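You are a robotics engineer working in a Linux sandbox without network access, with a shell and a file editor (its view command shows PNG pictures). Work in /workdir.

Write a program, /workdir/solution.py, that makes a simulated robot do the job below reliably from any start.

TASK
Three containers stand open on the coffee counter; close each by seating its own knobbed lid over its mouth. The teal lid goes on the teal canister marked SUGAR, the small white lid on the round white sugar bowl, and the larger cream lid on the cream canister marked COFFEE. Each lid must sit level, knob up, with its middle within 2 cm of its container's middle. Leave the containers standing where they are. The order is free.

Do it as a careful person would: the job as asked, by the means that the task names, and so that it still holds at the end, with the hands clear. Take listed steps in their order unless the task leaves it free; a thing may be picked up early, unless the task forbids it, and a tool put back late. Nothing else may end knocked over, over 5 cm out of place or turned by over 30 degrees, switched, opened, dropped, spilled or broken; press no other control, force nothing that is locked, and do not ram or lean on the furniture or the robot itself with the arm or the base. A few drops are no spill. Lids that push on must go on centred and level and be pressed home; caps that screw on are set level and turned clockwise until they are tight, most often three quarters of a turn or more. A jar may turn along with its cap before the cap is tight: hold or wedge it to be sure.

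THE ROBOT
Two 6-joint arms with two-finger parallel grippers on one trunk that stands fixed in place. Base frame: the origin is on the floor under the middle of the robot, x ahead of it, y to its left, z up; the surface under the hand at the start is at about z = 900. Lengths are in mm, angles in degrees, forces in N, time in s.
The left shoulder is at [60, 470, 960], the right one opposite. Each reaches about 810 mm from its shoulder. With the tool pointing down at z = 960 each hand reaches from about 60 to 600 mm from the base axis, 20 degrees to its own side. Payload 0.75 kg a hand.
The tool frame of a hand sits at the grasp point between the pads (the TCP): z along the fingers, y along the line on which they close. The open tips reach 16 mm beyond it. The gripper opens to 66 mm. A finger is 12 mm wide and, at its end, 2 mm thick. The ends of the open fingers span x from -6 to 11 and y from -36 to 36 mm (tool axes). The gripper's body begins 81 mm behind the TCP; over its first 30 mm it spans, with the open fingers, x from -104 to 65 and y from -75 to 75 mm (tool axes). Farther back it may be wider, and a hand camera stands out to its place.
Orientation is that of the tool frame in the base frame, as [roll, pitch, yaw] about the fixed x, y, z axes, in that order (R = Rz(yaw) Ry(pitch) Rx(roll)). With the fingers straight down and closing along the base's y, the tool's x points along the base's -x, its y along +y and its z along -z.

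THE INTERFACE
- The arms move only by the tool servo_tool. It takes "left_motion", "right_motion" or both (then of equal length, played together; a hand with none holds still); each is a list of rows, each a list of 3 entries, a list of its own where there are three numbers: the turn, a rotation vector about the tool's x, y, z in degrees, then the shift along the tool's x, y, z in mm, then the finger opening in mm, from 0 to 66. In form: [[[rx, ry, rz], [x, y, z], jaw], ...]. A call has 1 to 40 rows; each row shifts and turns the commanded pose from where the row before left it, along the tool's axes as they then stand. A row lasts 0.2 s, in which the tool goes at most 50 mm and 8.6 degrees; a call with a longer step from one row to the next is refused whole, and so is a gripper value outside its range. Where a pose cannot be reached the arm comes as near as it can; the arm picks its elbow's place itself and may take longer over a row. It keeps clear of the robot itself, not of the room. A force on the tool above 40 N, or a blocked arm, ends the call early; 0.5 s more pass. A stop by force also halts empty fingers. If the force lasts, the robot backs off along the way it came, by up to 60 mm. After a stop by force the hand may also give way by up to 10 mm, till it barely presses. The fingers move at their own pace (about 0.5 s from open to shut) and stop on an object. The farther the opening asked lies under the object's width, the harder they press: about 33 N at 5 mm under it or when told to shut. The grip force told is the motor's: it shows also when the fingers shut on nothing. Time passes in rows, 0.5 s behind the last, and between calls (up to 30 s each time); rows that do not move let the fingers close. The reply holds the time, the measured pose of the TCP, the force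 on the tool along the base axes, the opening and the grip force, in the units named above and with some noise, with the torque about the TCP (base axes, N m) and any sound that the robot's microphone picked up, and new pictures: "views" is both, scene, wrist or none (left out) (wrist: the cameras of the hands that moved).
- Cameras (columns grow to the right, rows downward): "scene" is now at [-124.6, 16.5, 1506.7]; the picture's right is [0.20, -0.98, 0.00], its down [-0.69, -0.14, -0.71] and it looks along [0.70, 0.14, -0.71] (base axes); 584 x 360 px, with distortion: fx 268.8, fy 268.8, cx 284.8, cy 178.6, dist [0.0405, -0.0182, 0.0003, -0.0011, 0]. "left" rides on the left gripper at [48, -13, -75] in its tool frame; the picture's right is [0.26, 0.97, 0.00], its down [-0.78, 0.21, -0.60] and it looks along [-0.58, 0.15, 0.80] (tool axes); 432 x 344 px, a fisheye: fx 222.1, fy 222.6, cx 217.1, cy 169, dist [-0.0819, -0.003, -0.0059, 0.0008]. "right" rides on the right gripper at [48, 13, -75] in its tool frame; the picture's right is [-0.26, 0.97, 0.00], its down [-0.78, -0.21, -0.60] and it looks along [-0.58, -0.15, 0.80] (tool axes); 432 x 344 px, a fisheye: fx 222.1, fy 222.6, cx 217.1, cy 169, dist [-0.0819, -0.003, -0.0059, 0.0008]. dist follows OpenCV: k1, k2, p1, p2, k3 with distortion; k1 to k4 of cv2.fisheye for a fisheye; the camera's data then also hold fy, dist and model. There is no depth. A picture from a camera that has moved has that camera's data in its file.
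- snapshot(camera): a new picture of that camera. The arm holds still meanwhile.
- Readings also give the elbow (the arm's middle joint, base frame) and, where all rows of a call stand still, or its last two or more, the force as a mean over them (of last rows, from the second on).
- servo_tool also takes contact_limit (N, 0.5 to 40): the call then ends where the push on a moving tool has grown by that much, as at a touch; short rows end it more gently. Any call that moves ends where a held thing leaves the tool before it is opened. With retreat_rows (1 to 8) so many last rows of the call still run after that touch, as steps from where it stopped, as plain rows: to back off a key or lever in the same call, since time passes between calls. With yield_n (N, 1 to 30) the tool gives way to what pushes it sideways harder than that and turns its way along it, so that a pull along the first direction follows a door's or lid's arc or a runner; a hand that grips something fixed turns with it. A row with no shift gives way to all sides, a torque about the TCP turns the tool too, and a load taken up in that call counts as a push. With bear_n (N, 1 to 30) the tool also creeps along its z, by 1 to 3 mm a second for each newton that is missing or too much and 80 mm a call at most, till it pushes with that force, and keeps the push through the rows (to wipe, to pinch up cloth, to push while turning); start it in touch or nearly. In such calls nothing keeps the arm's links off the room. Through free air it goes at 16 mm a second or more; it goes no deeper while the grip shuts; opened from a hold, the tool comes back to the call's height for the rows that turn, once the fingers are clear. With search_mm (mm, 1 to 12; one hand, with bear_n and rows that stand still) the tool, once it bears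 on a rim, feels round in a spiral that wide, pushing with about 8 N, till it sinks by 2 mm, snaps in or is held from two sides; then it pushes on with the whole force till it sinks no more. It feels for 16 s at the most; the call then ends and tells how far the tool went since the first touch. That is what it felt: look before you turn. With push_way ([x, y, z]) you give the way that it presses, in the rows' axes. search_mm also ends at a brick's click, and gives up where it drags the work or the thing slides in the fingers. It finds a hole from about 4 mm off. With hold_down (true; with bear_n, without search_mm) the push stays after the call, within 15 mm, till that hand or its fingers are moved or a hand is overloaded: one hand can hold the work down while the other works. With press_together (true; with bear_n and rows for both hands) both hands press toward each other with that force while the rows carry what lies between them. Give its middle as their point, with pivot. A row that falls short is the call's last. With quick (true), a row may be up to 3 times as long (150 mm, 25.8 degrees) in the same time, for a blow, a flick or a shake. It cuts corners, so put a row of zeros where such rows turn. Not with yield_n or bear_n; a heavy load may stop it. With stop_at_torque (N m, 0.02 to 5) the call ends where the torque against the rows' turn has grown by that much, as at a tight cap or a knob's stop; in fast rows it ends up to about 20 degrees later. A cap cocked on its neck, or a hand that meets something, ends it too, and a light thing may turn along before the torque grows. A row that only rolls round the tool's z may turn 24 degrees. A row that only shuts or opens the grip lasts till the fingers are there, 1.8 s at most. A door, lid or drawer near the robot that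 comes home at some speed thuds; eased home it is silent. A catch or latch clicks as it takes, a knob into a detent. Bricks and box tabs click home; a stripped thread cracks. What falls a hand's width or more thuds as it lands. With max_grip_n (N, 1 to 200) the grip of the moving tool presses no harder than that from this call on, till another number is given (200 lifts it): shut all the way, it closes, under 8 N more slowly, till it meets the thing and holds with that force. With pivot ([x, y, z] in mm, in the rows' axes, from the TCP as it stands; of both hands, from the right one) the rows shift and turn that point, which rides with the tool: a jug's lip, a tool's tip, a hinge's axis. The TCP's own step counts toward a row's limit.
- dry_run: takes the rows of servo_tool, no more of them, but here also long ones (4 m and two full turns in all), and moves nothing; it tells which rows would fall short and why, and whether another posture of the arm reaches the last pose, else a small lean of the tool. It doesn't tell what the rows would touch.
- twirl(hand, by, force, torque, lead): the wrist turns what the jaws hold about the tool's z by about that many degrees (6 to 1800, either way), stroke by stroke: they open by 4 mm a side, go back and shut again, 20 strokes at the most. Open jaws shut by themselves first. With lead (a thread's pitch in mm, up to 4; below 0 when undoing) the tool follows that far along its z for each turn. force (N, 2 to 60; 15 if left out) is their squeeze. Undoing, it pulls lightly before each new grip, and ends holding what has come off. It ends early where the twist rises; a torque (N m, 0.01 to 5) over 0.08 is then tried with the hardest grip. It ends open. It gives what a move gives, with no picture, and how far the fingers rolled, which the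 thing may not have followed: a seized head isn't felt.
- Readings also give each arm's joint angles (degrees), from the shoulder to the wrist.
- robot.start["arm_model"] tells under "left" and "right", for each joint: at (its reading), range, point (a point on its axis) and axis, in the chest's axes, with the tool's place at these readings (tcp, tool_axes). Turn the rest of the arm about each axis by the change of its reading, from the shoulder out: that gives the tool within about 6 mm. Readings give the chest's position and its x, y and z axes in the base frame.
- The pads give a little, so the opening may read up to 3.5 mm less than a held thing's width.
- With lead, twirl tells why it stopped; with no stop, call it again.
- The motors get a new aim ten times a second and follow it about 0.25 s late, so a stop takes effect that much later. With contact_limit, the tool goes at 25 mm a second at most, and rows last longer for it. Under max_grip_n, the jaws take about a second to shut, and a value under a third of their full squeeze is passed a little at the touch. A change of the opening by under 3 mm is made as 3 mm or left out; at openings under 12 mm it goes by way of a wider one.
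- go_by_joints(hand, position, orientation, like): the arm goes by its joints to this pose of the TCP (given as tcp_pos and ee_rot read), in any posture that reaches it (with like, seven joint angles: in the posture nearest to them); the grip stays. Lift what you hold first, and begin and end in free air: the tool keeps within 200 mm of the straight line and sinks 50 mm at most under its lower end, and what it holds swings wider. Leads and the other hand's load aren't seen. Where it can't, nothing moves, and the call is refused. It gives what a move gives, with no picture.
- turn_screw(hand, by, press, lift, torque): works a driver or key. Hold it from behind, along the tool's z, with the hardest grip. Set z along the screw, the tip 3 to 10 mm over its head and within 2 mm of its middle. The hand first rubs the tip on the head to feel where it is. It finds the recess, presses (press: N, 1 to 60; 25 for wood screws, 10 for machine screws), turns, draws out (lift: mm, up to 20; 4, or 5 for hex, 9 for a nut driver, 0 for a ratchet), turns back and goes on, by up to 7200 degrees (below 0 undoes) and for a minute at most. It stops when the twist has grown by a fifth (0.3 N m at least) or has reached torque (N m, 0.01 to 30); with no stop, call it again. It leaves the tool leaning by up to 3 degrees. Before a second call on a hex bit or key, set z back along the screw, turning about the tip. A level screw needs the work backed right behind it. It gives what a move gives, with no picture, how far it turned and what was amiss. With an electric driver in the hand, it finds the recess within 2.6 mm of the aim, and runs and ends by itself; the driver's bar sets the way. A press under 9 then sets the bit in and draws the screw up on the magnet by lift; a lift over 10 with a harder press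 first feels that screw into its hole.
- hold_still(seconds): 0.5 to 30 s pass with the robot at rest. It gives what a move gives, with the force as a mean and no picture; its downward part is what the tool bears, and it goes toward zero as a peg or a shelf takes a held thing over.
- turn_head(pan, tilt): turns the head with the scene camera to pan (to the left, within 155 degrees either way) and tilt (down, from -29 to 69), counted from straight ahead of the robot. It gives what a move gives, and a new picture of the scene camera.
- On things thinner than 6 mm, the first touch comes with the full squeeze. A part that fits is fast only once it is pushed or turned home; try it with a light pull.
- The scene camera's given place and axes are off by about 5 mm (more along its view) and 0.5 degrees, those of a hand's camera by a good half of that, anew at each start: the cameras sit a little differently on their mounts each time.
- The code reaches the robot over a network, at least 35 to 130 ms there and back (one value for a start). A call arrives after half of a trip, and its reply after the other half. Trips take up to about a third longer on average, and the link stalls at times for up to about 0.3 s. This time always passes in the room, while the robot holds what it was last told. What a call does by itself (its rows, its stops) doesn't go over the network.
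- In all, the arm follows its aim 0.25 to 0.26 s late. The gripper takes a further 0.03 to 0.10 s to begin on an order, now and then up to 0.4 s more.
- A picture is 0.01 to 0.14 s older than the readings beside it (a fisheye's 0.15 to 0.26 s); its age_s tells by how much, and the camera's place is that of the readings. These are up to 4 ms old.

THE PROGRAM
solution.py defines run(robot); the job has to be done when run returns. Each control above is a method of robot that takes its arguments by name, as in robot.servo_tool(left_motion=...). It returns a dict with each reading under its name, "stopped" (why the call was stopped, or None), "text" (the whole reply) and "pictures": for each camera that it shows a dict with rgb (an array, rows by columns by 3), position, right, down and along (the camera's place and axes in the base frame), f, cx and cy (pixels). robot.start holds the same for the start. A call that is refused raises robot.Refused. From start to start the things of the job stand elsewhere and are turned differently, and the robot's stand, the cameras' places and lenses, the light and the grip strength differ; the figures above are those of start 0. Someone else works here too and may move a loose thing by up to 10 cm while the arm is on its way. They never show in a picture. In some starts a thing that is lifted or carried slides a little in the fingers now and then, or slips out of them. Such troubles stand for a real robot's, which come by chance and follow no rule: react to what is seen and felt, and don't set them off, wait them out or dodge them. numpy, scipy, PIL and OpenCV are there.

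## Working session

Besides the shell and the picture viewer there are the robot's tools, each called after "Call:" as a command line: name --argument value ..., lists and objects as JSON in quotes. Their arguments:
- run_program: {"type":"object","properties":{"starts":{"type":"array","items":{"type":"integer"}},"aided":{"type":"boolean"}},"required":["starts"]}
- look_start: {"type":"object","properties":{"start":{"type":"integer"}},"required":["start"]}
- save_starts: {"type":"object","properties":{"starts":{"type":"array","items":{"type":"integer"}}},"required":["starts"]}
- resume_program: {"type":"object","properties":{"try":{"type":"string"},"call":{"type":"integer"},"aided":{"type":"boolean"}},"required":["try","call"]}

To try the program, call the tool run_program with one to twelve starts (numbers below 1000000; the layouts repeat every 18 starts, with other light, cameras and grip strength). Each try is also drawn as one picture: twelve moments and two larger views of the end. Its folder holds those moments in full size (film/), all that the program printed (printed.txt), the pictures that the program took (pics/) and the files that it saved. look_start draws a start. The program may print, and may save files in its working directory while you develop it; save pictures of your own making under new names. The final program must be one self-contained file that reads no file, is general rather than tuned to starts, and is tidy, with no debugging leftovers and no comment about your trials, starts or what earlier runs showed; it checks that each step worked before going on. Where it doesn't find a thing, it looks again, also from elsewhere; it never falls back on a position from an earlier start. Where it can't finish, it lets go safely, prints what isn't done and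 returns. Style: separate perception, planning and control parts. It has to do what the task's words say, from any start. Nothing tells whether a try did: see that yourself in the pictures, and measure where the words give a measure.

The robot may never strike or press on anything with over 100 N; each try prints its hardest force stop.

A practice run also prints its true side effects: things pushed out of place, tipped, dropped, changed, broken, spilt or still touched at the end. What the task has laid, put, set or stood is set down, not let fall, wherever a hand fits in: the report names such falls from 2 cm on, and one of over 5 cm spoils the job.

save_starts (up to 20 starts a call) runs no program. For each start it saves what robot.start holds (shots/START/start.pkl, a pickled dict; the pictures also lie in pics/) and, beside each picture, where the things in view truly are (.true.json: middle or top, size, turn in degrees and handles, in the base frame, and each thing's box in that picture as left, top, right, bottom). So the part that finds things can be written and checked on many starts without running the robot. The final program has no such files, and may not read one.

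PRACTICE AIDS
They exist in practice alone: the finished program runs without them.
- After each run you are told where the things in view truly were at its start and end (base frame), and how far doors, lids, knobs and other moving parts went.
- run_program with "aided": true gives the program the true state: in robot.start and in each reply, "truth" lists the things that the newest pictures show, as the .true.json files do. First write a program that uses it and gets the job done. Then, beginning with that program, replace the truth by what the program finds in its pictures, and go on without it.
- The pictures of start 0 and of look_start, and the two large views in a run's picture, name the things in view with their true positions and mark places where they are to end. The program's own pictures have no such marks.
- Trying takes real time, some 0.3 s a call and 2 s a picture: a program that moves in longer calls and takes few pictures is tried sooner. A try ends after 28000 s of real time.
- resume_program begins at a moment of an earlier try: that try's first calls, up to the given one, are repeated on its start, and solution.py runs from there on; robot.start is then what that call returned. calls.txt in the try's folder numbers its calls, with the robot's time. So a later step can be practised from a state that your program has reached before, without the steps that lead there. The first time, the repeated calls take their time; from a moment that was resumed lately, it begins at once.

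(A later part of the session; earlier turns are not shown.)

View /tmp/a.png

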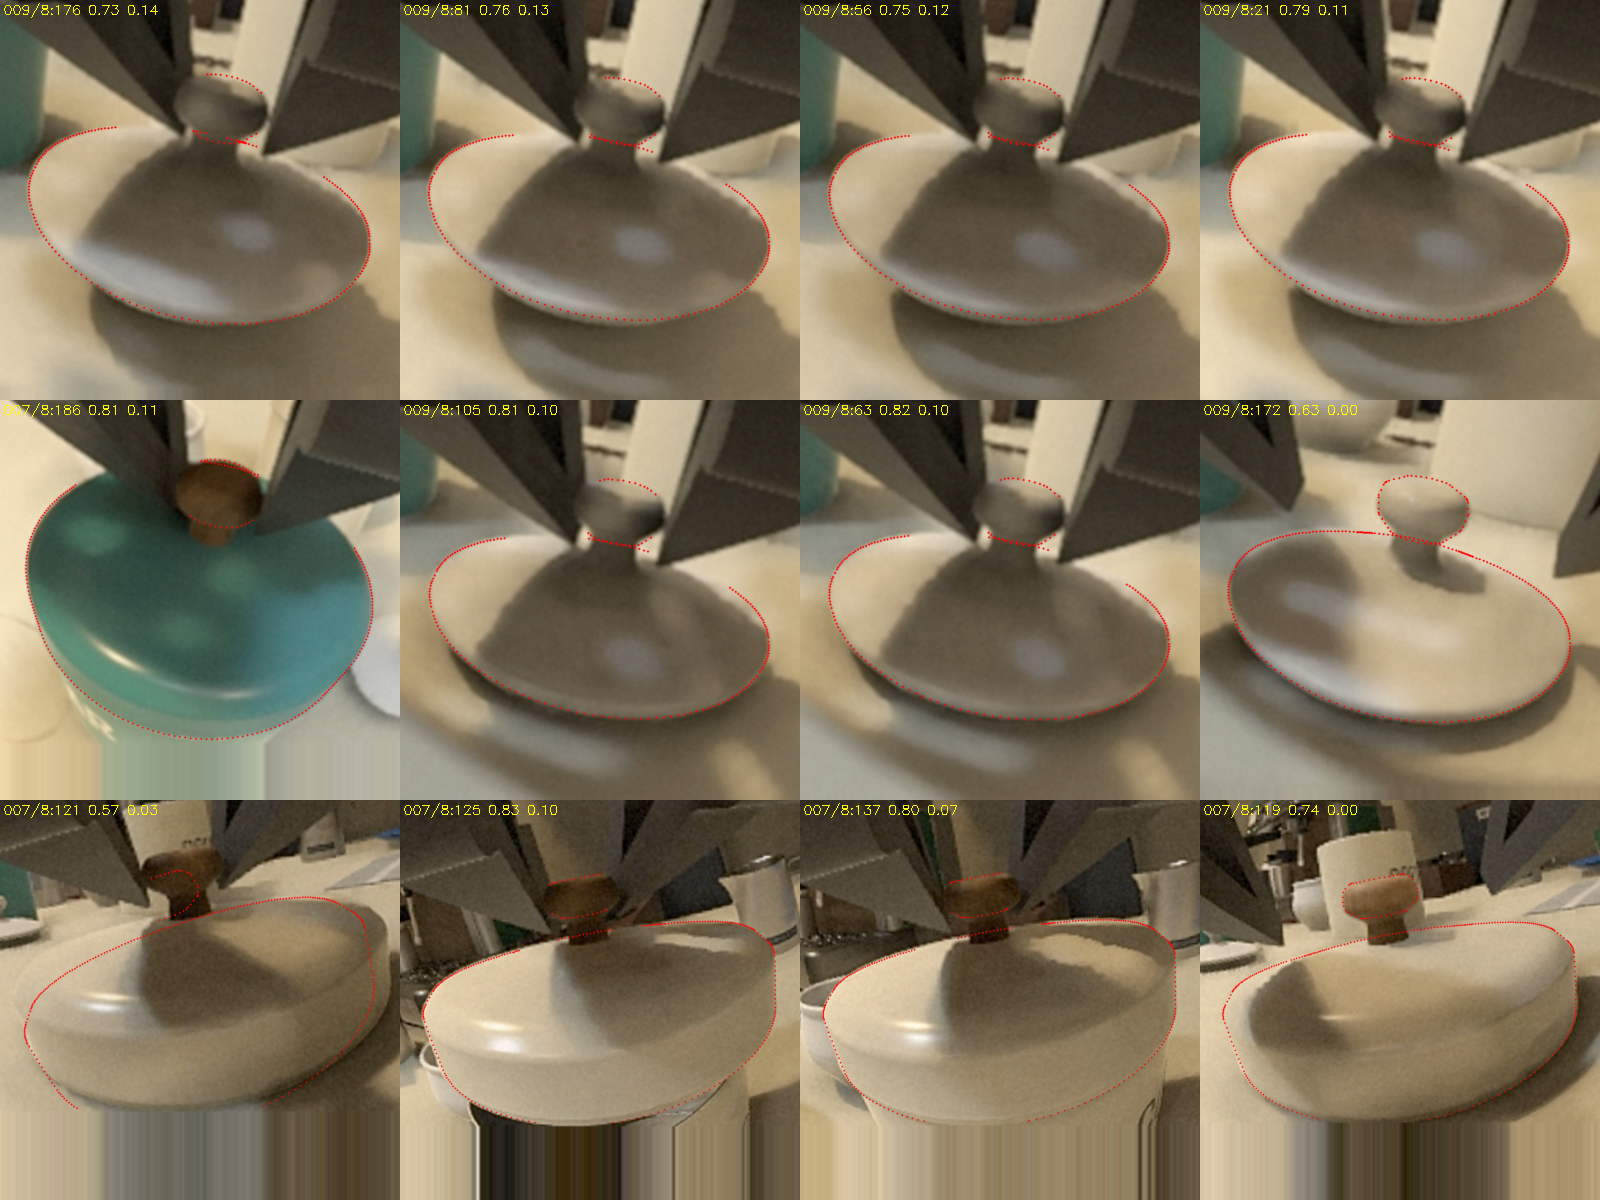

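```bash
cd /workdir/dev && wc -l *.py && cat p1.py
```

```text
    21 calib.py
    27 cam.py
    22 ds.py
    23 dv.py
     4 ed.py
    54 exlib.py
    16 f1.py
    21 f2.py
    37 f3.py
    14 f4.py
    20 k1.py
    32 kin.py
  1115 main.py
   211 p1.py
   292 p2.py
   279 p3.py
   333 p4.py
     8 pl.py
    55 rec.py
    18 rp.py
    12 show.py
    10 t1.py
    17 t10.py
    12 t2.py
     8 t3.py
    15 t4.py
     9 t5.py
    20 t6.py
    10 t7.py
     7 t8.py
    14 t9.py
    11 tools_list.py
   272 vis.py
    10 x1.py
    13 x2.py
  3042 total
"""Closes two canisters and a sugar bowl, each with its own knobbed lid.

The head camera finds the things. As the hands' readings are off by more than a lid's play, the
empty hand first measures the mouth from the very pose in which it will set the lid on. It then
takes the lid by the knob, measures it in the fingers with the same camera, seats it and checks it.

Lengths are in mm. Poses are (position, rotation matrix) in the base frame.
"""
import itertools
from dataclasses import dataclass, field, replace

import cv2
import numpy as np
from scipy.spatial.transform import Rotation

UP = np.array([0.0, 0.0, 1.0])
HANDS = ("left", "right")
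COUNTER = 900.0
WORK_AREA = ((160, 760), (-540, 540))


class Trouble(Exception):
    """A step did not work out as planned."""


def unit(v):
    return v / (np.linalg.norm(v, axis=-1, keepdims=True) + 1e-12)


def turn(rotvec):
    return Rotation.from_rotvec(rotvec).as_matrix()


def rotvec_of(matrix):
    return Rotation.from_matrix(matrix).as_rotvec()


def angle_between(a, b):
    return float(np.degrees(np.arctan2(np.linalg.norm(np.cross(a, b)), np.dot(a, b))))


def swing(a, b):
    """The smallest rotation that takes direction a to direction b."""
    return turn(unit(np.cross(a, b)) * np.radians(angle_between(a, b)))


def level_distance(a, b):
    return np.linalg.norm((a - b)[..., :2], axis=-1)


# ----------------------------------------------------------------------------------------------
# The things
# ----------------------------------------------------------------------------------------------

@dataclass(frozen=True)
class Shape:
    """A body of revolution. All entries are (radius, height above the foot)."""
    parts: tuple        # profiles, from the bottom up
    skin: tuple         # a circle that shows the thing's own colour
    spot: tuple         # a circle on its knob or in its mouth
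    lip: tuple = None   # the inner edge of an open mouth

    @property
    def radius(self):
        return max(r for r, _ in self.parts[0])

    @property
    def height(self):
        return self.parts[-1][-1][1]


CANISTER = Shape(parts=(((47.5, 0), (48.4, 1.5), (48, 90)),), skin=(48, 45), spot=(20, 90), lip=(47.6, 90.2))
BOWL = Shape(parts=(((28, 0), (35.5, 12), (42, 22), (44.5, 31), (44.2, 39), (41.4, 49), (37.5, 59), (39, 63.5),
                     (37.6, 65)),), skin=(43, 44), spot=(20, 65), lip=(35.6, 64.3))
CANISTER_LID = Shape(parts=(((50.5, 0), (50.5, 16.1), (47.1, 19.8), (30, 23.2), (5, 25.5)),
                            ((6.6, 34), (10, 36.3), (10.7, 38.6), (9.8, 42.4), (7.6, 43.9))),
                     skin=(32, 23), spot=(4, 41))
BOWL_LID = Shape(parts=(((38.6, 6.5), (39, 8.2), (38.3, 9.9), (25, 14.9), (6, 19.5)),
                        ((6.2, 25), (8.9, 28), (9.5, 31.3), (8.8, 34), (5.1, 36))),
                 skin=(26, 14), spot=(4, 33))
JUG = Shape(parts=(((42, 0), (44, 6), (34, 110)),), skin=(40, 50), spot=(15, 110), lip=(33.5, 110.2))
JUG_WITH_HANDLE = replace(JUG, parts=(((82, 0), (82, 97)), ((48, 97), (48, 110))))

# Colours are ranges of (lightness, redness, yellowness), relative to the counter.
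TEAL = ((-1.3, -1.2, -1.0), (0.0, -0.3, 0.0))
CREAM = ((-0.55, -0.12, -0.25), (0.35, 0.12, 0.3))
WHITE = ((-0.4, -0.2, -0.6), (0.4, 0.08, 0.1))
WOOD = ((-0.9, 0.13, 0.15), (0.15, 0.6, 0.9))
STEEL = ((-1.2, -0.15, -0.35), (0.0, 0.15, 0.2))
DARK_MOUTH = ((-1.9, -0.3, -0.55), (-0.55, 0.1, 0.0))
PALE_MOUTH = ((-0.85, -0.15, -0.45), (-0.18, 0.08, 0.02))


@dataclass(frozen=True)
class Kind:
    name: str
    shape: Shape
    skin: tuple
    spot: tuple


@dataclass(frozen=True)
class Pair:
    """A container and its lid."""
    container: Kind
    lid: Kind
    sink: float     # how far the foot of the seated lid lies below the rim
    knob: float     # height of the knob's widest part above the lid's foot
    grip: tuple     # where the knob belongs in the tool frame
    snaps: bool     # whether the lid has to be pressed home

    @property
    def seat(self):
        return self.container.shape.height - self.sink

    @property
    def closed(self):
        """The container with the lid on, as one thing."""
        lid, container = self.lid.shape, self.container.shape
        raised = tuple(tuple((r, z + self.seat) for r, z in part) for part in lid.parts)
        shape = Shape(container.parts + raised, container.skin, (lid.spot[0], lid.spot[1] + self.seat))
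        return Kind("closed " + self.container.name, shape, self.container.skin, self.lid.spot)


PAIRS = (
    Pair(Kind("sugar bowl", BOWL, WHITE, PALE_MOUTH), Kind("white lid", BOWL_LID, WHITE, WHITE),
         sink=6.0, knob=31.3, grip=(3.5, 0, 9.0), snaps=False),
    Pair(Kind("COFFEE canister", CANISTER, CREAM, DARK_MOUTH), Kind("cream lid", CANISTER_LID, CREAM, WOOD),
         sink=13.7, knob=39.0, grip=(3.5, 0, 8.5), snaps=True),
    Pair(Kind("SUGAR canister", CANISTER, TEAL, DARK_MOUTH), Kind("teal lid", CANISTER_LID, TEAL, WOOD),
         sink=13.7, knob=39.0, grip=(3.5, 0, 8.5), snaps=True),
)
MILK_JUG = Kind("milk jug", JUG, STEEL, STEEL)


@dataclass
class Body:
    """A shape at a place. Support is the share of its outline that a picture bore out."""
    shape: Shape
    foot: np.ndarray
    axis: np.ndarray = field(default_factory=UP.copy)
    support: float = 0.0

    def at(self, height):
        return self.foot + height * self.axis

    @property
    def top(self):
        return self.at(self.shape.height)

    def moved(self, shift, rotation=np.eye(3), pivot=np.zeros(3)):
        return replace(self, foot=pivot + rotation @ (self.foot - pivot) + shift, axis=rotation @ self.axis)

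    def hides(self, points, eye, grow=-0.6):
        """Which points the body, thickened by grow, covers from the eye."""
        rays = eye - points
        steps = np.minimum(np.geomspace(1.0, 260.0, 50)[:, None], np.linalg.norm(rays, axis=1))
        probe = points + unit(rays) * steps[..., None] - self.foot
        z = probe @ self.axis
        r = np.sqrt(np.maximum((probe * probe).sum(-1) - z * z, 0))
        hidden = np.zeros(len(points), bool)
        for part in self.shape.parts:
            radii, heights = np.array(part).T
            within = (z > heights[0] - grow) & (z < heights[-1] + grow)
            hidden |= (within & (r < np.interp(z, heights, radii) + grow)).any(0)
        return hidden

    def outline(self, eye, spacing):
        """Points and tangents along the edges that the body shows to the eye."""
        height = (eye - self.foot) @ self.axis
        toward = eye - self.at(height)
        reach = np.linalg.norm(toward) + 1e-6
        curves = [half_silhouette(part, reach, height) for part in self.shape.parts]
        if self.shape.lip:
            curves.append([((*self.shape.lip, 0), (*self.shape.lip, np.radians(72)))])
        points, tangents = map(np.vstack, zip(*(mirrored_samples(curve, spacing) for curve in curves)))
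        frame = np.array([toward / reach, np.cross(self.axis, toward / reach), self.axis])
        points = points @ frame + self.foot
        shown = ~self.hides(points, eye)
        return points[shown], unit(tangents @ frame)[shown]


def half_silhouette(profile, reach, height):
    """One side of a profile's silhouette, as pieces between (radius, height, azimuth from the eye)."""
    r, z = np.array(profile, float).T
    cosine = (r[:-1] - np.diff(r) / np.diff(z) * (z[:-1] - height)) / reach
    limb = np.r_[np.pi * (height < z[0]), np.arccos(np.clip(cosine, -1, 1)), np.pi * (height > z[-1])]
    pieces = []
    for i in range(len(r)):
        pieces.append(((r[i], z[i], limb[i]), (r[i], z[i], limb[i + 1])))
        if i + 1 < len(r) and abs(cosine[i]) < 1:
            pieces.append(((r[i], z[i], limb[i + 1]), (r[i + 1], z[i + 1], limb[i + 1])))
    return pieces


def mirrored_samples(pieces, spacing):
    """Evenly spaced points and tangents along such pieces and along their mirror image."""
    first, last = np.array(pieces, float).transpose(1, 0, 2)
    change = last - first
    length = np.sqrt(change[:, 0] ** 2 + change[:, 1] ** 2 + (first[:, 0] * change[:, 2]) ** 2) + 1e-9
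    ends = np.cumsum(length)
    count = max(5, int(ends[-1] / spacing))
    along = (np.arange(count) + 0.5) / count * ends[-1]
    k = np.searchsorted(ends, along)
    r, z, phi = (last[k] - change[k] * ((ends[k] - along) / length[k])[:, None]).T
    dr, dz, dphi = change[k].T
    c, s = np.cos(phi), np.sin(phi)
    points, tangents = np.c_[r * c, r * s, z], np.c_[dr * c - r * s * dphi, dr * s + r * c * dphi, dz]
    return np.vstack([points, points * [1, -1, 1]]), np.vstack([tangents, tangents * [1, -1, 1]])
```

```bash
cd /workdir/dev && cat p2.py
```

```text
# ----------------------------------------------------------------------------------------------
# Perception
# ----------------------------------------------------------------------------------------------

# Convex pieces round one finger, in the tool frame with y counted from its pad.
FINGER = (((13, -1, 18), (13, 6, 18), (-4, -1, 18), (-12, -1, -60), (24, 24, -28), (0, 40, -80)),
          ((22, 20, -26), (22, 44, -26), (0, 60, -80), (-12, 20, -60)))
# The outline of a finger's end as the hand's camera sees it, counted in the same way.
FINGER_END = ((-9.2, 0, -25), (-1.4, 0, 16), (9.6, -0.9, 16), (14.8, 12.9, -12))
OPPONENT = np.float32([[1 / 3, 1.5, 0.75], [1 / 3, -1.5, 0.75], [1 / 3, 0, -1.5]])
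FISHEYE_FIELD = 0.94    # radius of the usable picture, in focal lengths
SURE = 0.5              # support from which a fit is believed


def sample(image, pixels, method=cv2.INTER_LINEAR):
    if pixels.size == 0:
        return np.zeros(pixels.shape[:-1] + image.shape[2:])
    grid = np.clip(pixels, -1e3, 1e4).astype(np.float32).reshape(-1, pixels.shape[-2], 2)
    return cv2.remap(image, grid, None, method).reshape(pixels.shape[:-1] + image.shape[2:])


def doubled(directions):
    """Directions with their angle doubled, so that opposite ones become equal."""
    x, y = directions[..., 0], directions[..., 1]
    return np.stack([x * x - y * y, 2 * x * y], -1)


def counter_grid(step):
    (x0, x1), (y0, y1) = WORK_AREA
    x, y = np.meshgrid(np.arange(x0, x1, step), np.arange(y0, y1, step), indexing="ij")
    return np.dstack([x, y, np.full(x.shape, COUNTER)])


class View:
    """A picture with its camera."""

    def __init__(self, picture):
        self.eye = np.array(picture["position"], float)
        self.axes = Rotation.from_matrix([picture["right"], picture["down"], picture["along"]]).as_matrix()
        self.focal = np.array([picture["f"], picture.get("fy", picture["f"])])
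        self.centre = np.array([picture["cx"], picture["cy"]])
        self.dist = np.r_[picture.get("dist", []), np.zeros(5)]
        self.fisheye = picture.get("model") == "fisheye"

        self.rgb = np.asarray(picture["rgb"], np.float32) + 25
        self.colour = np.log(self.rgb) @ OPPONENT
        smooth = cv2.GaussianBlur(self.colour, (0, 0), 0.9)
        gx, gy = cv2.Scharr(smooth, -1, 1, 0) / 32, cv2.Scharr(smooth, -1, 0, 1) / 32
        xx, yy, xy = (gx * gx).sum(-1), (gy * gy).sum(-1), (gx * gy).sum(-1)
        contrast = (xx + yy + cv2.GaussianBlur(xx + yy, (0, 0), 2.0)) / 2
        self.edges = np.dstack([xx - yy, 2 * xy]) / (contrast + 0.015 ** 2)[..., None]

        self.clear = np.zeros(self.rgb.shape[:2], np.uint8)
        self.clear[3:-3, 3:-3] = 1
        if self.fisheye:
            rows, columns = np.indices(self.rgb.shape[:2])
            self.clear[np.hypot(columns - self.centre[0], rows - self.centre[1]) > FISHEYE_FIELD * self.focal[0]] = 0
        self.counter_colour = self.measure_counter()

    def measure_counter(self):
        pixels = self.project(counter_grid(10.0)).reshape(-1, 2)
        colours = sample(self.colour, pixels[self.shows(pixels)])
        if len(colours) < 20:
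            colours = self.colour[self.clear > 0]
        return np.median(colours[colours[:, 0] >= np.percentile(colours[:, 0], 60)], axis=0)

    def project(self, points):
        x, y, z = np.moveaxis((points - self.eye) @ self.axes.T, -1, 0)
        k = self.dist
        if self.fisheye:
            r = np.hypot(x, y) + 1e-9
            t = np.arctan2(r, z)
            t2 = np.minimum(t * t, 2.0)
            gain = t * (1 + t2 * (k[0] + t2 * (k[1] + t2 * (k[2] + t2 * k[3])))) / r
            u, v = x * gain, y * gain
        else:
            x, y = x / np.maximum(z, 1.0), y / np.maximum(z, 1.0)
            r2 = np.minimum(x * x + y * y, 3.0)
            gain = 1 + r2 * (k[0] + r2 * (k[1] + r2 * k[4]))
            u = x * gain + 2 * k[2] * x * y + k[3] * (r2 + 2 * x * x)
            v = y * gain + 2 * k[3] * x * y + k[2] * (r2 + 2 * y * y)
        return np.stack([u, v], -1) * self.focal + self.centre

    def shows(self, pixels):
        return sample(self.clear, pixels, cv2.INTER_NEAREST) > 0

    def pixel_size(self, point):
        return np.linalg.norm(point - self.eye) / self.focal[0]

    def mask_fingers(self, pose, gap):
        between = np.linspace(0, 1, 6)[:, None]
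        for side, piece in itertools.product((1, -1), FINGER):
            corners = (np.array(piece) + [0, gap / 2, 0]) * [1, side, 1] @ pose[1].T + pose[0]
            for a, b, c in itertools.combinations(corners, 3):
                border = np.vstack([a + between * (b - a), b + between * (c - b), c + between * (a - c)])
                cv2.fillPoly(self.clear, [np.round(self.project(border)).astype(np.int32)], 0)

    def mask_hull(self, points):
        cv2.fillConvexPoly(self.clear, cv2.convexHull(np.round(self.project(points)).astype(np.int32)), 0)

    def normals(self, points, tangents):
        along = unit(self.project(points + 0.1 * tangents) - self.project(points))
        return np.c_[-along[:, 1], along[:, 0]]

    def trace(self, body, others=(), step=3.0):
        """The visible outline of a body: its points, their pixels and their normals in the picture."""
        points, tangents = body.outline(self.eye, step * self.pixel_size(body.top))
        pixels = self.project(points)
        shown = self.shows(pixels)
        for other in others:
            shown &= ~other.hides(points, self.eye, 1.5 * self.pixel_size(other.top))
        if shown.mean() < 0.35:
            shown[:] = False
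        return points[shown], pixels[shown], self.normals(points, tangents)[shown]

    def edge_offsets(self, pixels, normals, span):
        """Where edges cross each normal, and how clear they are, from 0 to 1."""
        offsets = np.arange(-span - 1.5, span + 1.51, 0.5)
        along = np.c_[normals[:, 1], -normals[:, 0]][:, None]
        across = pixels[:, None] + offsets[:, None] * normals[:, None]
        profile = sum(sample(self.rgb, across + t * along, cv2.INTER_CUBIC) for t in (-1.5, -0.5, 0.5, 1.5))
        profile = profile / (profile.mean(1, keepdims=True) + 1) @ OPPONENT
        change = (profile[:, 4:] + profile[:, 3:-1] - profile[:, 1:-3] - profile[:, :-4]) / 3
        slope = np.linalg.norm(change, axis=-1)
        before, here, after = slope[:, :-2], slope[:, 1:-1], slope[:, 2:]
        shift = 0.25 * (before - after) / np.minimum(before - 2 * here + after, -1e-9)
        strongest = cv2.dilate(here, np.ones((1, 11), np.uint8)) + 1e-9
        strength = ((here >= before) & (here > after)) * here ** 2 / (here ** 2 + 0.012 ** 2) * here / strongest
        bloom = 1.2 * change[:, 1:-1, 0]    # blur lets the bright side of an edge spread over the dark one
        return offsets[3:-3] + np.clip(shift, -0.5, 0.5) + bloom, strength

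    def colour_misfit(self, kind, body, shifts=np.zeros(3)):
        """How far the colours at the body, or at shifted copies of it, lie outside those of the kind."""
        toward = unit(np.cross(body.axis, np.cross(self.eye - body.foot, body.axis)))
        misfit = 0.0
        for (radius, height), arc, (low, high) in ((kind.shape.skin, 1.2, kind.skin),
                                                   (kind.shape.spot, 2.8, kind.spot)):
            angles = np.linspace(-arc, arc, 9)[:, None]
            circle = body.at(height) + radius * (np.cos(angles) * toward + np.sin(angles) * np.cross(body.axis, toward))
            pixels = self.project(circle + shifts[..., None, :])
            seen = sample(self.colour, pixels) - self.counter_colour
            seen = np.median(np.where(self.shows(pixels)[..., None], seen, np.add(low, high) / 2), axis=-2)
            misfit = misfit + np.abs(seen - np.clip(seen, low, high)) @ [0.15 if self.fisheye else 0.6, 1, 0.6]
        return misfit


def finger_shift(view, pose, gap):
    """How far, in the tool frame, the dark fingers appear from where the camera's data put them."""
    corners, counts = np.array(FINGER_END) + [0, gap / 2, 0], (14, 6, 12)
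    points = np.vstack([np.linspace(a, b, 2 * n + 1)[1::2] for a, b, n in zip(corners, corners[1:], counts)])
    tangents = np.repeat(unit(np.diff(corners, axis=0)), counts, axis=0)
    points = np.vstack([points, points * [1, -1, 1]]) @ pose[1].T + pose[0]
    outward = view.normals(points, np.vstack([-tangents, tangents * [1, -1, 1]]) @ pose[1].T)
    lightness, shift = np.sqrt(view.rgb.mean(-1)), np.zeros(3)
    for step, reach in ((2.0, 4.0), (0.7, 2.0), (0.2, 1.2)):
        shifts = shift + step * np.array(list(itertools.product(range(-5, 6), repeat=3)))
        pixels = view.project(points + (shifts @ pose[1].T)[:, None])
        contrast = sample(lightness, pixels + reach * outward) - sample(lightness, pixels - reach * outward)
        shift = shifts[np.tanh(contrast / 4).mean(1).argmax()]
    return shift


def refine(view, body, prior, spread, lean, others=(), widths=(3, 2, 1.5, 1, 0.8, 0.8)):
    """Pulls a body's outline onto the nearest edges. Spread and lean (degrees) tie it to the prior."""
    first = unit(np.cross(prior.axis, [0.0, 1.0, 0.1]))
    hinges = np.array([first, np.cross(prior.axis, first)])
    stiffness = np.diag(np.r_[np.ones(3) / spread, np.ones(2) / np.radians(lean)] ** 2)
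    for width in widths:
        points, pixels, normals = view.trace(body, others)
        if len(points) < 12:
            return replace(body, support=0.0)
        pull = np.stack([((view.project(points + 0.1 * e) - pixels) * normals).sum(1) * 10 for e in np.eye(3)], 1)
        jacobian = np.c_[pull, np.cross(points - body.foot, pull) @ hinges.T]
        offsets, strength = view.edge_offsets(pixels, normals, np.ceil(2 * width + 2))
        drift = np.r_[body.foot - prior.foot, hinges @ np.cross(prior.axis, body.axis)]
        step = np.zeros(5)
        for _ in range(4):
            liking = strength * np.exp(-0.5 * ((offsets - (jacobian @ step)[:, None]) / width) ** 2)
            chosen = offsets[np.arange(len(points)), liking.argmax(1)]
            weighted = jacobian.T * liking.max(1) / width ** 2
            step = np.linalg.solve(weighted @ jacobian + stiffness, weighted @ chosen - stiffness @ drift)
        body = Body(body.shape, body.foot + step[:3], turn(step[3:] @ hinges) @ body.axis, liking.max(1).mean())
    return body


def judged(view, kind, body):
    """The fit, with its support cut down where the colours are not those of the kind."""
    return replace(body, support=body.support - 2 * float(view.colour_misfit(kind, body)))


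def best_of(fits):
    best = max(fits, key=lambda body: body.support, default=None)
    return best if best and best.support >= SURE else None


def likely_shifts(view, body, window, count):
    """Shifts within the window that lay the body's outline on edges."""
    points, _, normals = view.trace(body, step=6.0)
    if len(points) < 10:
        return []
    size = view.pixel_size(points.mean(0))
    sight = unit(points.mean(0) - view.eye)
    right = unit(np.cross(view.axes[1], sight))
    lateral, deep = (step * np.arange(-(window // step), window // step + 1)
                     for step in (max(2.5 * size, window / 20), 14 * size * size + 2))
    grid = np.stack(np.meshgrid(lateral, lateral, deep), -1).reshape(-1, 3)
    shifts = grid @ np.array([right, np.cross(sight, right), sight])
    edges = cv2.GaussianBlur(view.edges * view.clear[..., None], (0, 0), 1.2)
    scores = np.concatenate([(sample(edges, view.project(points + chunk[:, None])) * doubled(normals)).sum((1, 2))
                             for chunk in np.array_split(shifts, len(shifts) // 2000 + 1)])
    found = []
    for _ in range(count):
        best = np.argmax(scores)
        found.append(shifts[best])
        scores[np.linalg.norm((grid - grid[best]) * [1, 1, 0.3], axis=1) < 6 * size] = -np.inf
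    return found


def locate(view, kind, guess, window, lean):
    """The thing within window mm and about lean degrees of the guess, or None."""
    starts = [guess]
    for tilt in np.arange(7, lean + 1, 7):
        for azimuth in np.linspace(0, 2 * np.pi, 6, endpoint=False) + tilt:
            hinge = unit(np.cross(guess.axis, [np.cos(azimuth), np.sin(azimuth), 0]))
            starts.append(guess.moved(0, turn(np.radians(tilt) * hinge), guess.top))
    fits = [refine(view, start.moved(shift), start, window, lean)
            for start in starts for shift in likely_shifts(view, start, window, 5 if start is guess else 2)]
    return best_of([judged(view, kind, fit) for fit in fits])


def sweep(view, kind, count=4):
    """The likeliest places of an upright thing anywhere on the counter."""
    grid = counter_grid(4.0)
    scores = np.zeros(grid.shape[:2], np.float32)
    edges = view.edges * view.clear[..., None]
    for i, j in itertools.product(range(0, grid.shape[0], 25), range(0, grid.shape[1], 25)):
        tile = grid[i:i + 25, j:j + 25]
        body = Body(kind.shape, tile.mean((0, 1)))
        points, tangents = body.outline(view.eye, 8.0)
        met = sample(edges, view.project(points + (tile - body.foot)[:, :, None]))
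        score = np.maximum((met * doubled(view.normals(points, tangents))).sum(-1), -0.3).mean(-1)
        promising = score > 0.1
        if promising.any():
            score[promising] -= view.colour_misfit(kind, body, tile[promising] - body.foot)
        scores[i:i + 25, j:j + 25] = score
    peaks = np.argwhere((scores == cv2.dilate(scores, np.ones((7, 7), np.uint8))) & (scores > 0.1))
    return [Body(kind.shape, grid[i, j]) for i, j in sorted(peaks, key=lambda p: -scores[tuple(p)])[:count]]


def fit_standing(view, guess, others=()):
    """Fits a thing that stands upright on the counter close to the guess."""
    body = refine(view, guess, guess, 10.0, 3.0 if view.fisheye else 0.2, others, widths=(1.5, 1, 0.8))
    sight = body.foot - view.eye
    return replace(body, foot=body.foot + sight * (COUNTER - body.foot[2]) / sight[2], axis=UP)


def overlap(a, b):
    return level_distance(a.foot, b.foot) < a.shape.radius + b.shape.radius - 18


def find_standing(view, kinds, known):
    """Finds things of these kinds on the counter beside the known bodies, the clearest first."""
    guesses = [(kind, guess) for kind in kinds for guess in sweep(view, kind)]
    found = {}
    while True:
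        others = [*known, *found.values()]
        fits = [(kind, judged(view, kind, fit_standing(view, guess, others))) for kind, guess in guesses
                if kind not in found and not any(overlap(guess, other) for other in others)]
        kind, body = max(fits, key=lambda fit: fit[1].support, default=(None, None))
        if body is None or body.support < SURE:
            return found
        found[kind] = body



def has_moved(view, body, others):
    """Whether a thing on the counter is seen to have left its place."""
    if len(view.trace(body, others)[0]) < 16:
        return False
    fit = fit_standing(view, body, others)
    return fit.support < 0.3 or level_distance(fit.foot, body.foot) > 6


def bare_spots(view, radius):
    """Places where the picture shows nothing but counter within the radius."""
    grid = counter_grid(4.0)
    pixels = view.project(grid)
    plain = np.all(np.abs(sample(view.colour, pixels) - view.counter_colour) < (0.45, 0.08, 0.16), axis=-1)
    plain &= view.shows(pixels) & (np.linalg.norm(sample(view.edges, pixels), axis=-1) < 0.9)
    room = 4.0 * cv2.distanceTransform(np.pad(plain, 1).astype(np.uint8), cv2.DIST_L2, 5)[1:-1, 1:-1]
    return grid[::5, ::5][room[::5, ::5] > radius]
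```

```bash
cd /workdir/dev && cat p3.py
```

```text
# ----------------------------------------------------------------------------------------------
# Planning
# ----------------------------------------------------------------------------------------------

STAND_OFF = 85.0                # how far back along the fingers an approach begins
TRAVEL_HEIGHT = COUNTER + 185   # the empty hand crosses the counter no lower than this
HOVER = 24.0                    # height of a carried lid above what it passes
SAG = 8.0                       # allowance for the hand lying lower than planned


def box_points(xs, ys, zs):
    return np.array(list(itertools.product(*(np.linspace(a, b, int(abs(b - a) / 15) + 2) for a, b in (xs, ys, zs)))))


# Points on the open gripper, in the tool frame: fingers, camera, body and wrist.
GRIPPER = np.vstack([box_points((-6, 11), (-36, 36), (-10, 16)), box_points((-15, 20), (-72, 72), (-81, -28)),
                     box_points((33, 65), (-28, 28), (-90, -62)), box_points((-104, 65), (-40, 40), (-111, -81)),
                     box_points((-40, 40), (-95, 95), (-135, -81)), box_points((-40, 40), (-40, 40), (-230, -135))])


class Chain:
    """The kinematics of one arm."""

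    def __init__(self, start, hand):
        model = start["arm_model"][hand]
        origin, frame = np.array(start["chest position"]), np.array(start["chest axes"])
        self.live = [i for i, (low, high) in enumerate(model["range"]) if high > low]
        self.home = np.radians(model["at"])[self.live]
        self.limits = np.radians(model["range"])[self.live]
        self.points = np.array(model["point"])[self.live] @ frame + origin
        self.axes = unit(np.array(model["axis"])[self.live] @ frame)
        self.tcp = np.array(model["tcp"]) @ frame + origin
        self.tool = Rotation.from_matrix((np.array(model["tool_axes"]) @ frame).T).as_matrix()
        self.shoulder = self.points[1]

    def bearing(self, point):
        return np.degrees(np.arctan2(point[1] - self.shoulder[1], point[0] - self.shoulder[0]))

    def forward(self, joints):
        """The tool's pose and the Jacobian of pose_error."""
        rotation, shift, points, axes = np.eye(3), np.zeros(3), [], []
        for point, axis, spin in zip(self.points, self.axes, turn(self.axes * (joints - self.home)[:, None])):
            points.append(rotation @ point + shift)
            axes.append(rotation @ axis)
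            rotation = rotation @ spin
            shift = points[-1] - rotation @ point
        tcp, axes = rotation @ self.tcp + shift, np.array(axes)
        return (tcp, rotation @ self.tool), np.c_[np.cross(axes, tcp - points), 200 * axes].T

    def inverse(self, pose, joints):
        """Joint angles for the pose, continued from the given ones, or None."""
        for _ in range(16):
            reached, jacobian = self.forward(joints)
            error = pose_error(pose, reached)
            if np.linalg.norm(error) < 0.02:
                return joints
            step = joint_step(jacobian, error)
            joints = joints + step * min(1, 0.5 / np.abs(step).max())
        return None

    def strain(self, joints):
        """0 for an easy posture, rising near a stretched elbow or a straight wrist; inf if unusable."""
        if joints is None or np.any(joints < self.limits[:, 0] + 0.06) or np.any(joints > self.limits[:, 1] - 0.06):
            return np.inf
        elbow, wrist = np.degrees(joints[[2, 4]])
        if elbow < 28 or wrist < 12:
            return np.inf
        return max(0, 58 - elbow) / 10 + max(0, 24 - wrist) / 8

    def path_strain(self, poses, joints):
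        worst = 0.0
        for pose in poses:
            joints = self.inverse(pose, joints)
            worst = max(worst, self.strain(joints))
            if worst == np.inf:
                break
        return worst

    def slack(self, pose):
        """Between these bounds a joint's command can lie off its angle without friction letting it move."""
        load = level_distance(backed(pose, 130)[0], self.shoulder) / 600
        return np.radians([[-0.06, -2.7 * load, -0.65, 0, -0.15, 0], [0.06, 0.2 - 0.6 * load, -0.1, 0, -0.1, 0]])

    def commands(self, poses, aim, joints):
        """Commands, going on from the aim, that lead the soft joints along the poses."""
        joints = self.reach(poses[0], joints)
        first = lead = self.reach(aim, joints) - joints
        path, leads = [joints], []
        for pose in poses[1:]:
            path.append(self.reach(pose, path[-1]))
            way, (low, high) = path[-1] - path[-2], self.slack(pose)
            moving = np.abs(way) > 0.08 * np.abs(way[:3]).max()
            lead = np.where(moving, np.where(way > 0, high, low), np.clip(lead, low, high))
            leads.append(lead)
        run_up = np.linspace(first, leads[0], 2 + int(np.abs(leads[0] - first).max() / 0.02))[1:]
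        padded = np.array([leads[0], *leads, lead, lead])
        leads = np.vstack([run_up, (padded[:-2] + padded[1:-1] + padded[2:]) / 3])
        path = path[:1] * len(run_up) + path[1:] + path[-1:]
        return [self.forward(joints + lead)[0] for joints, lead in zip(path, leads)]

    def fine_commands(self, start, end, aim, joints):
        """Commands for a small, slow move, which build on how far the aim leads the joints at present."""
        joints = self.reach(start, joints)
        jacobian, error = self.forward(joints)[1], pose_error(end, start)
        way, lead = joint_step(jacobian, error), self.reach(aim, joints) - joints
        if -0.01 < way[1] < 0:    # rather than turn the sticky shoulder back a little, let the wrist make up for it
            weights = np.repeat([1, 0.15], 3)
            way = joint_step(weights[:, None] * jacobian * [1, 0, 1, 1, 1, 1], weights * error)
        low, high = self.slack(end)
        moving = np.abs(way) * np.linalg.norm(jacobian, axis=0) > 0.8
        lead = np.where(moving, np.where(way > 0, np.maximum(lead, high), np.minimum(lead, low)), lead)
        first, last = self.forward(joints + lead)[0], self.forward(joints + lead + way)[0]
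        return between(aim, first, 12.0) + between(first, last, 2.5) + [last]

    def reach(self, pose, joints):
        joints = self.inverse(pose, joints)
        if joints is None:
            raise Trouble("the way leads out of reach")
        return joints

    def facing(self, point):
        """An ordinary posture with the arm turned to the point."""
        waist = self.home[0] + self.axes[0][2] * np.radians(self.bearing(point) - self.bearing(self.points[4]))
        return np.array([waist, 0.2, 1.3, 0.0, 1.0, 0.0])


def pose_error(wanted, actual):
    return np.r_[wanted[0] - actual[0], 200 * rotvec_of(wanted[1] @ actual[1].T)]


def joint_step(jacobian, error):
    return np.linalg.solve(jacobian.T @ jacobian + 4 * np.eye(6), jacobian.T @ error)


def tool_axes(heading, tilt):
    """Fingers that point down, tilted toward the heading, and close level."""
    return Rotation.from_euler("yz", [180 - tilt, heading], degrees=True).as_matrix()


def lifted(pose, by):
    return pose[0] + by * UP, pose[1]


def backed(pose, by):
    return pose[0] - by * pose[1][:, 2], pose[1]


def no_lower(pose, height):
    return lifted(pose, max(0.0, height - pose[0][2]))


def holding(pair, lid, axes):
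    """The pose of a hand with these axes that holds the lid by its knob."""
    return lid.at(pair.knob) - axes @ pair.grip, axes


def lid_on_rim(pair, container):
    return Body(pair.lid.shape, container.top, container.axis)


def placing(held, goal, axes):
    """The pose, with about these axes, that puts the held lid (given in the tool frame) at the goal."""
    level = swing(axes @ held.axis, goal.axis) @ axes
    return goal.foot - level @ held.foot, level


def part_way(start, end, share):
    return start[0] + share * (end[0] - start[0]), turn(share * rotvec_of(end[1] @ start[1].T)) @ start[1]


def between(start, end, step):
    """Poses from start to end, at most step mm and 6.5 degrees apart, easing in and out."""
    twist = np.degrees(np.linalg.norm(rotvec_of(end[1] @ start[1].T)))
    count = int(1.5 * max(np.linalg.norm(end[0] - start[0]) / step, twist / 6.5)) + 1
    shares = np.arange(1, count + 1) / count
    return [part_way(start, end, share) for share in shares ** 2 * (3 - 2 * shares)]


def through(poses, step):
    return [pose for start, end in zip(poses, poses[1:]) for pose in between(start, end, step)]


def clearance(pose, bodies):
    """The least distance between the gripper and the bodies."""
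    points = GRIPPER @ pose[1].T + pose[0] - SAG * UP
    least = np.inf
    for body in bodies:
        for part in body.shape.parts:
            top = body.at(part[-1][1])
            aside = level_distance(points, top) - max(r for r, _ in part)
            least = min(least, np.maximum(aside, points[:, 2] - top[2]).min())
    return least


def best_axes(chain, pair, lid, tilt, rises, bodies):
    """The cost and axes of the best heading for holding the lid there, and that much higher or lower."""
    best = (np.inf, None)
    for swerve in (0, 15, -15, 30, -30, 45, -45, 65, -65):
        cost = (swerve / 35) ** 2
        if cost >= best[0]:
            break
        pose = holding(pair, lid, swing(UP, lid.axis) @ tool_axes(chain.bearing(lid.foot) + swerve, tilt))
        poses = [backed(pose, STAND_OFF), backed(pose, STAND_OFF / 2)] + [lifted(pose, rise) for rise in rises]
        room = min(clearance(p, bodies) for p in poses)
        if room > 3:
            cost += max(0, 25 - room) / 6
            cost += chain.path_strain([no_lower(poses[0], TRAVEL_HEIGHT)] + poses, chain.facing(lid.foot))
            if cost < best[0]:
                best = (cost, pose[1])
    return best


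@dataclass
class Transfer:
    """Which hand moves a lid, and how it is turned at both ends."""
    hand: str
    tilt: float
    pick: np.ndarray
    place: np.ndarray
    cost: float


def beside(lid, bodies):
    """The bodies other than one that the lid lies on."""
    return [body for body in bodies if level_distance(body.foot, lid.foot) > body.shape.radius]


def plan_transfer(chains, pair, lid, goal, bodies):
    """The easiest way to take the lid to the goal and sink it in there, or None."""
    best = Transfer("", 0, None, None, np.inf)
    for tilt, hand in itertools.product((30, 36, 24, 42, 18, 48, 54, 10, 60, 66), HANDS):
        cost = ((tilt - 30) / 16) ** 2
        if cost < best.cost:
            place_cost, place = best_axes(chains[hand], pair, goal, tilt, (HOVER, -pair.sink), beside(goal, bodies))
            if cost + place_cost < best.cost:
                rises = (0, goal.foot[2] + HOVER - lid.foot[2])
                pick_cost, pick = best_axes(chains[hand], pair, lid, tilt, rises, beside(lid, bodies))
                if cost + place_cost + pick_cost < best.cost:
                    best = Transfer(hand, tilt, pick, place, cost + place_cost + pick_cost)
    return best if best.hand else None


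def plan_travel(start, end):
    """Waypoints that take the empty hand up and back, across and down to the end."""
    low = TRAVEL_HEIGHT - start[0][2]
    clear = [lifted(start, 15), no_lower(backed(start, min(low, 60)), TRAVEL_HEIGHT)] if low > 25 else []
    return clear + [no_lower(end, TRAVEL_HEIGHT), end]


def passing_cost(poses, held, bodies):
    """How much the held lid (given in the tool frame) hangs over the bodies; inf if it would graze one."""
    feet = np.array([position + axes @ held.foot for position, axes in poses])
    cost = 0.0
    for body, part in ((body, part) for body in bodies for part in body.shape.parts):
        over = max(r for r, _ in part) + held.shape.radius + 15 - level_distance(feet, body.foot)
        if np.any(feet[over > 0, 2] < body.at(part[-1][1])[2] + HOVER - 8):
            return np.inf
        cost += max(0.0, over.max())
    return cost


def plan_carry(chain, joints, start, end, held, bodies):
    """Waypoints that take the held lid up, round or over the bodies, and to the end."""
    start = (start[0], swing(start[1] @ held.axis, end[1] @ held.axis) @ start[1])
    floor = max(start[0][2], end[0][2])
    across = unit(np.cross(UP, end[0] - start[0]))
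    routes = []
    for detour, rise, short in itertools.product((0, 40, -40, 90, -90, 150, -150), range(0, 151, 15), (0, 0.25)):
        middle = part_way(start, end, 0.5)
        corners = [(middle[0] + detour * across, middle[1])] if detour else []
        route = [no_lower(pose, floor + rise) for pose in (start, *corners, part_way(start, end, 1 - short))] + [end]
        poses = through(route, 25.0)
        routes.append((abs(detour) / 4 + rise + 20 * short + passing_cost(poses, held, bodies), route, poses))
    for cost, route, poses in sorted(routes, key=lambda entry: entry[0]):
        if cost < np.inf and min(clearance(pose, bodies) for pose in poses) > 8:
            if chain.path_strain(route[:1] + poses, joints) < np.inf:
                return route
    raise Trouble("there is no free way to carry the lid")
```

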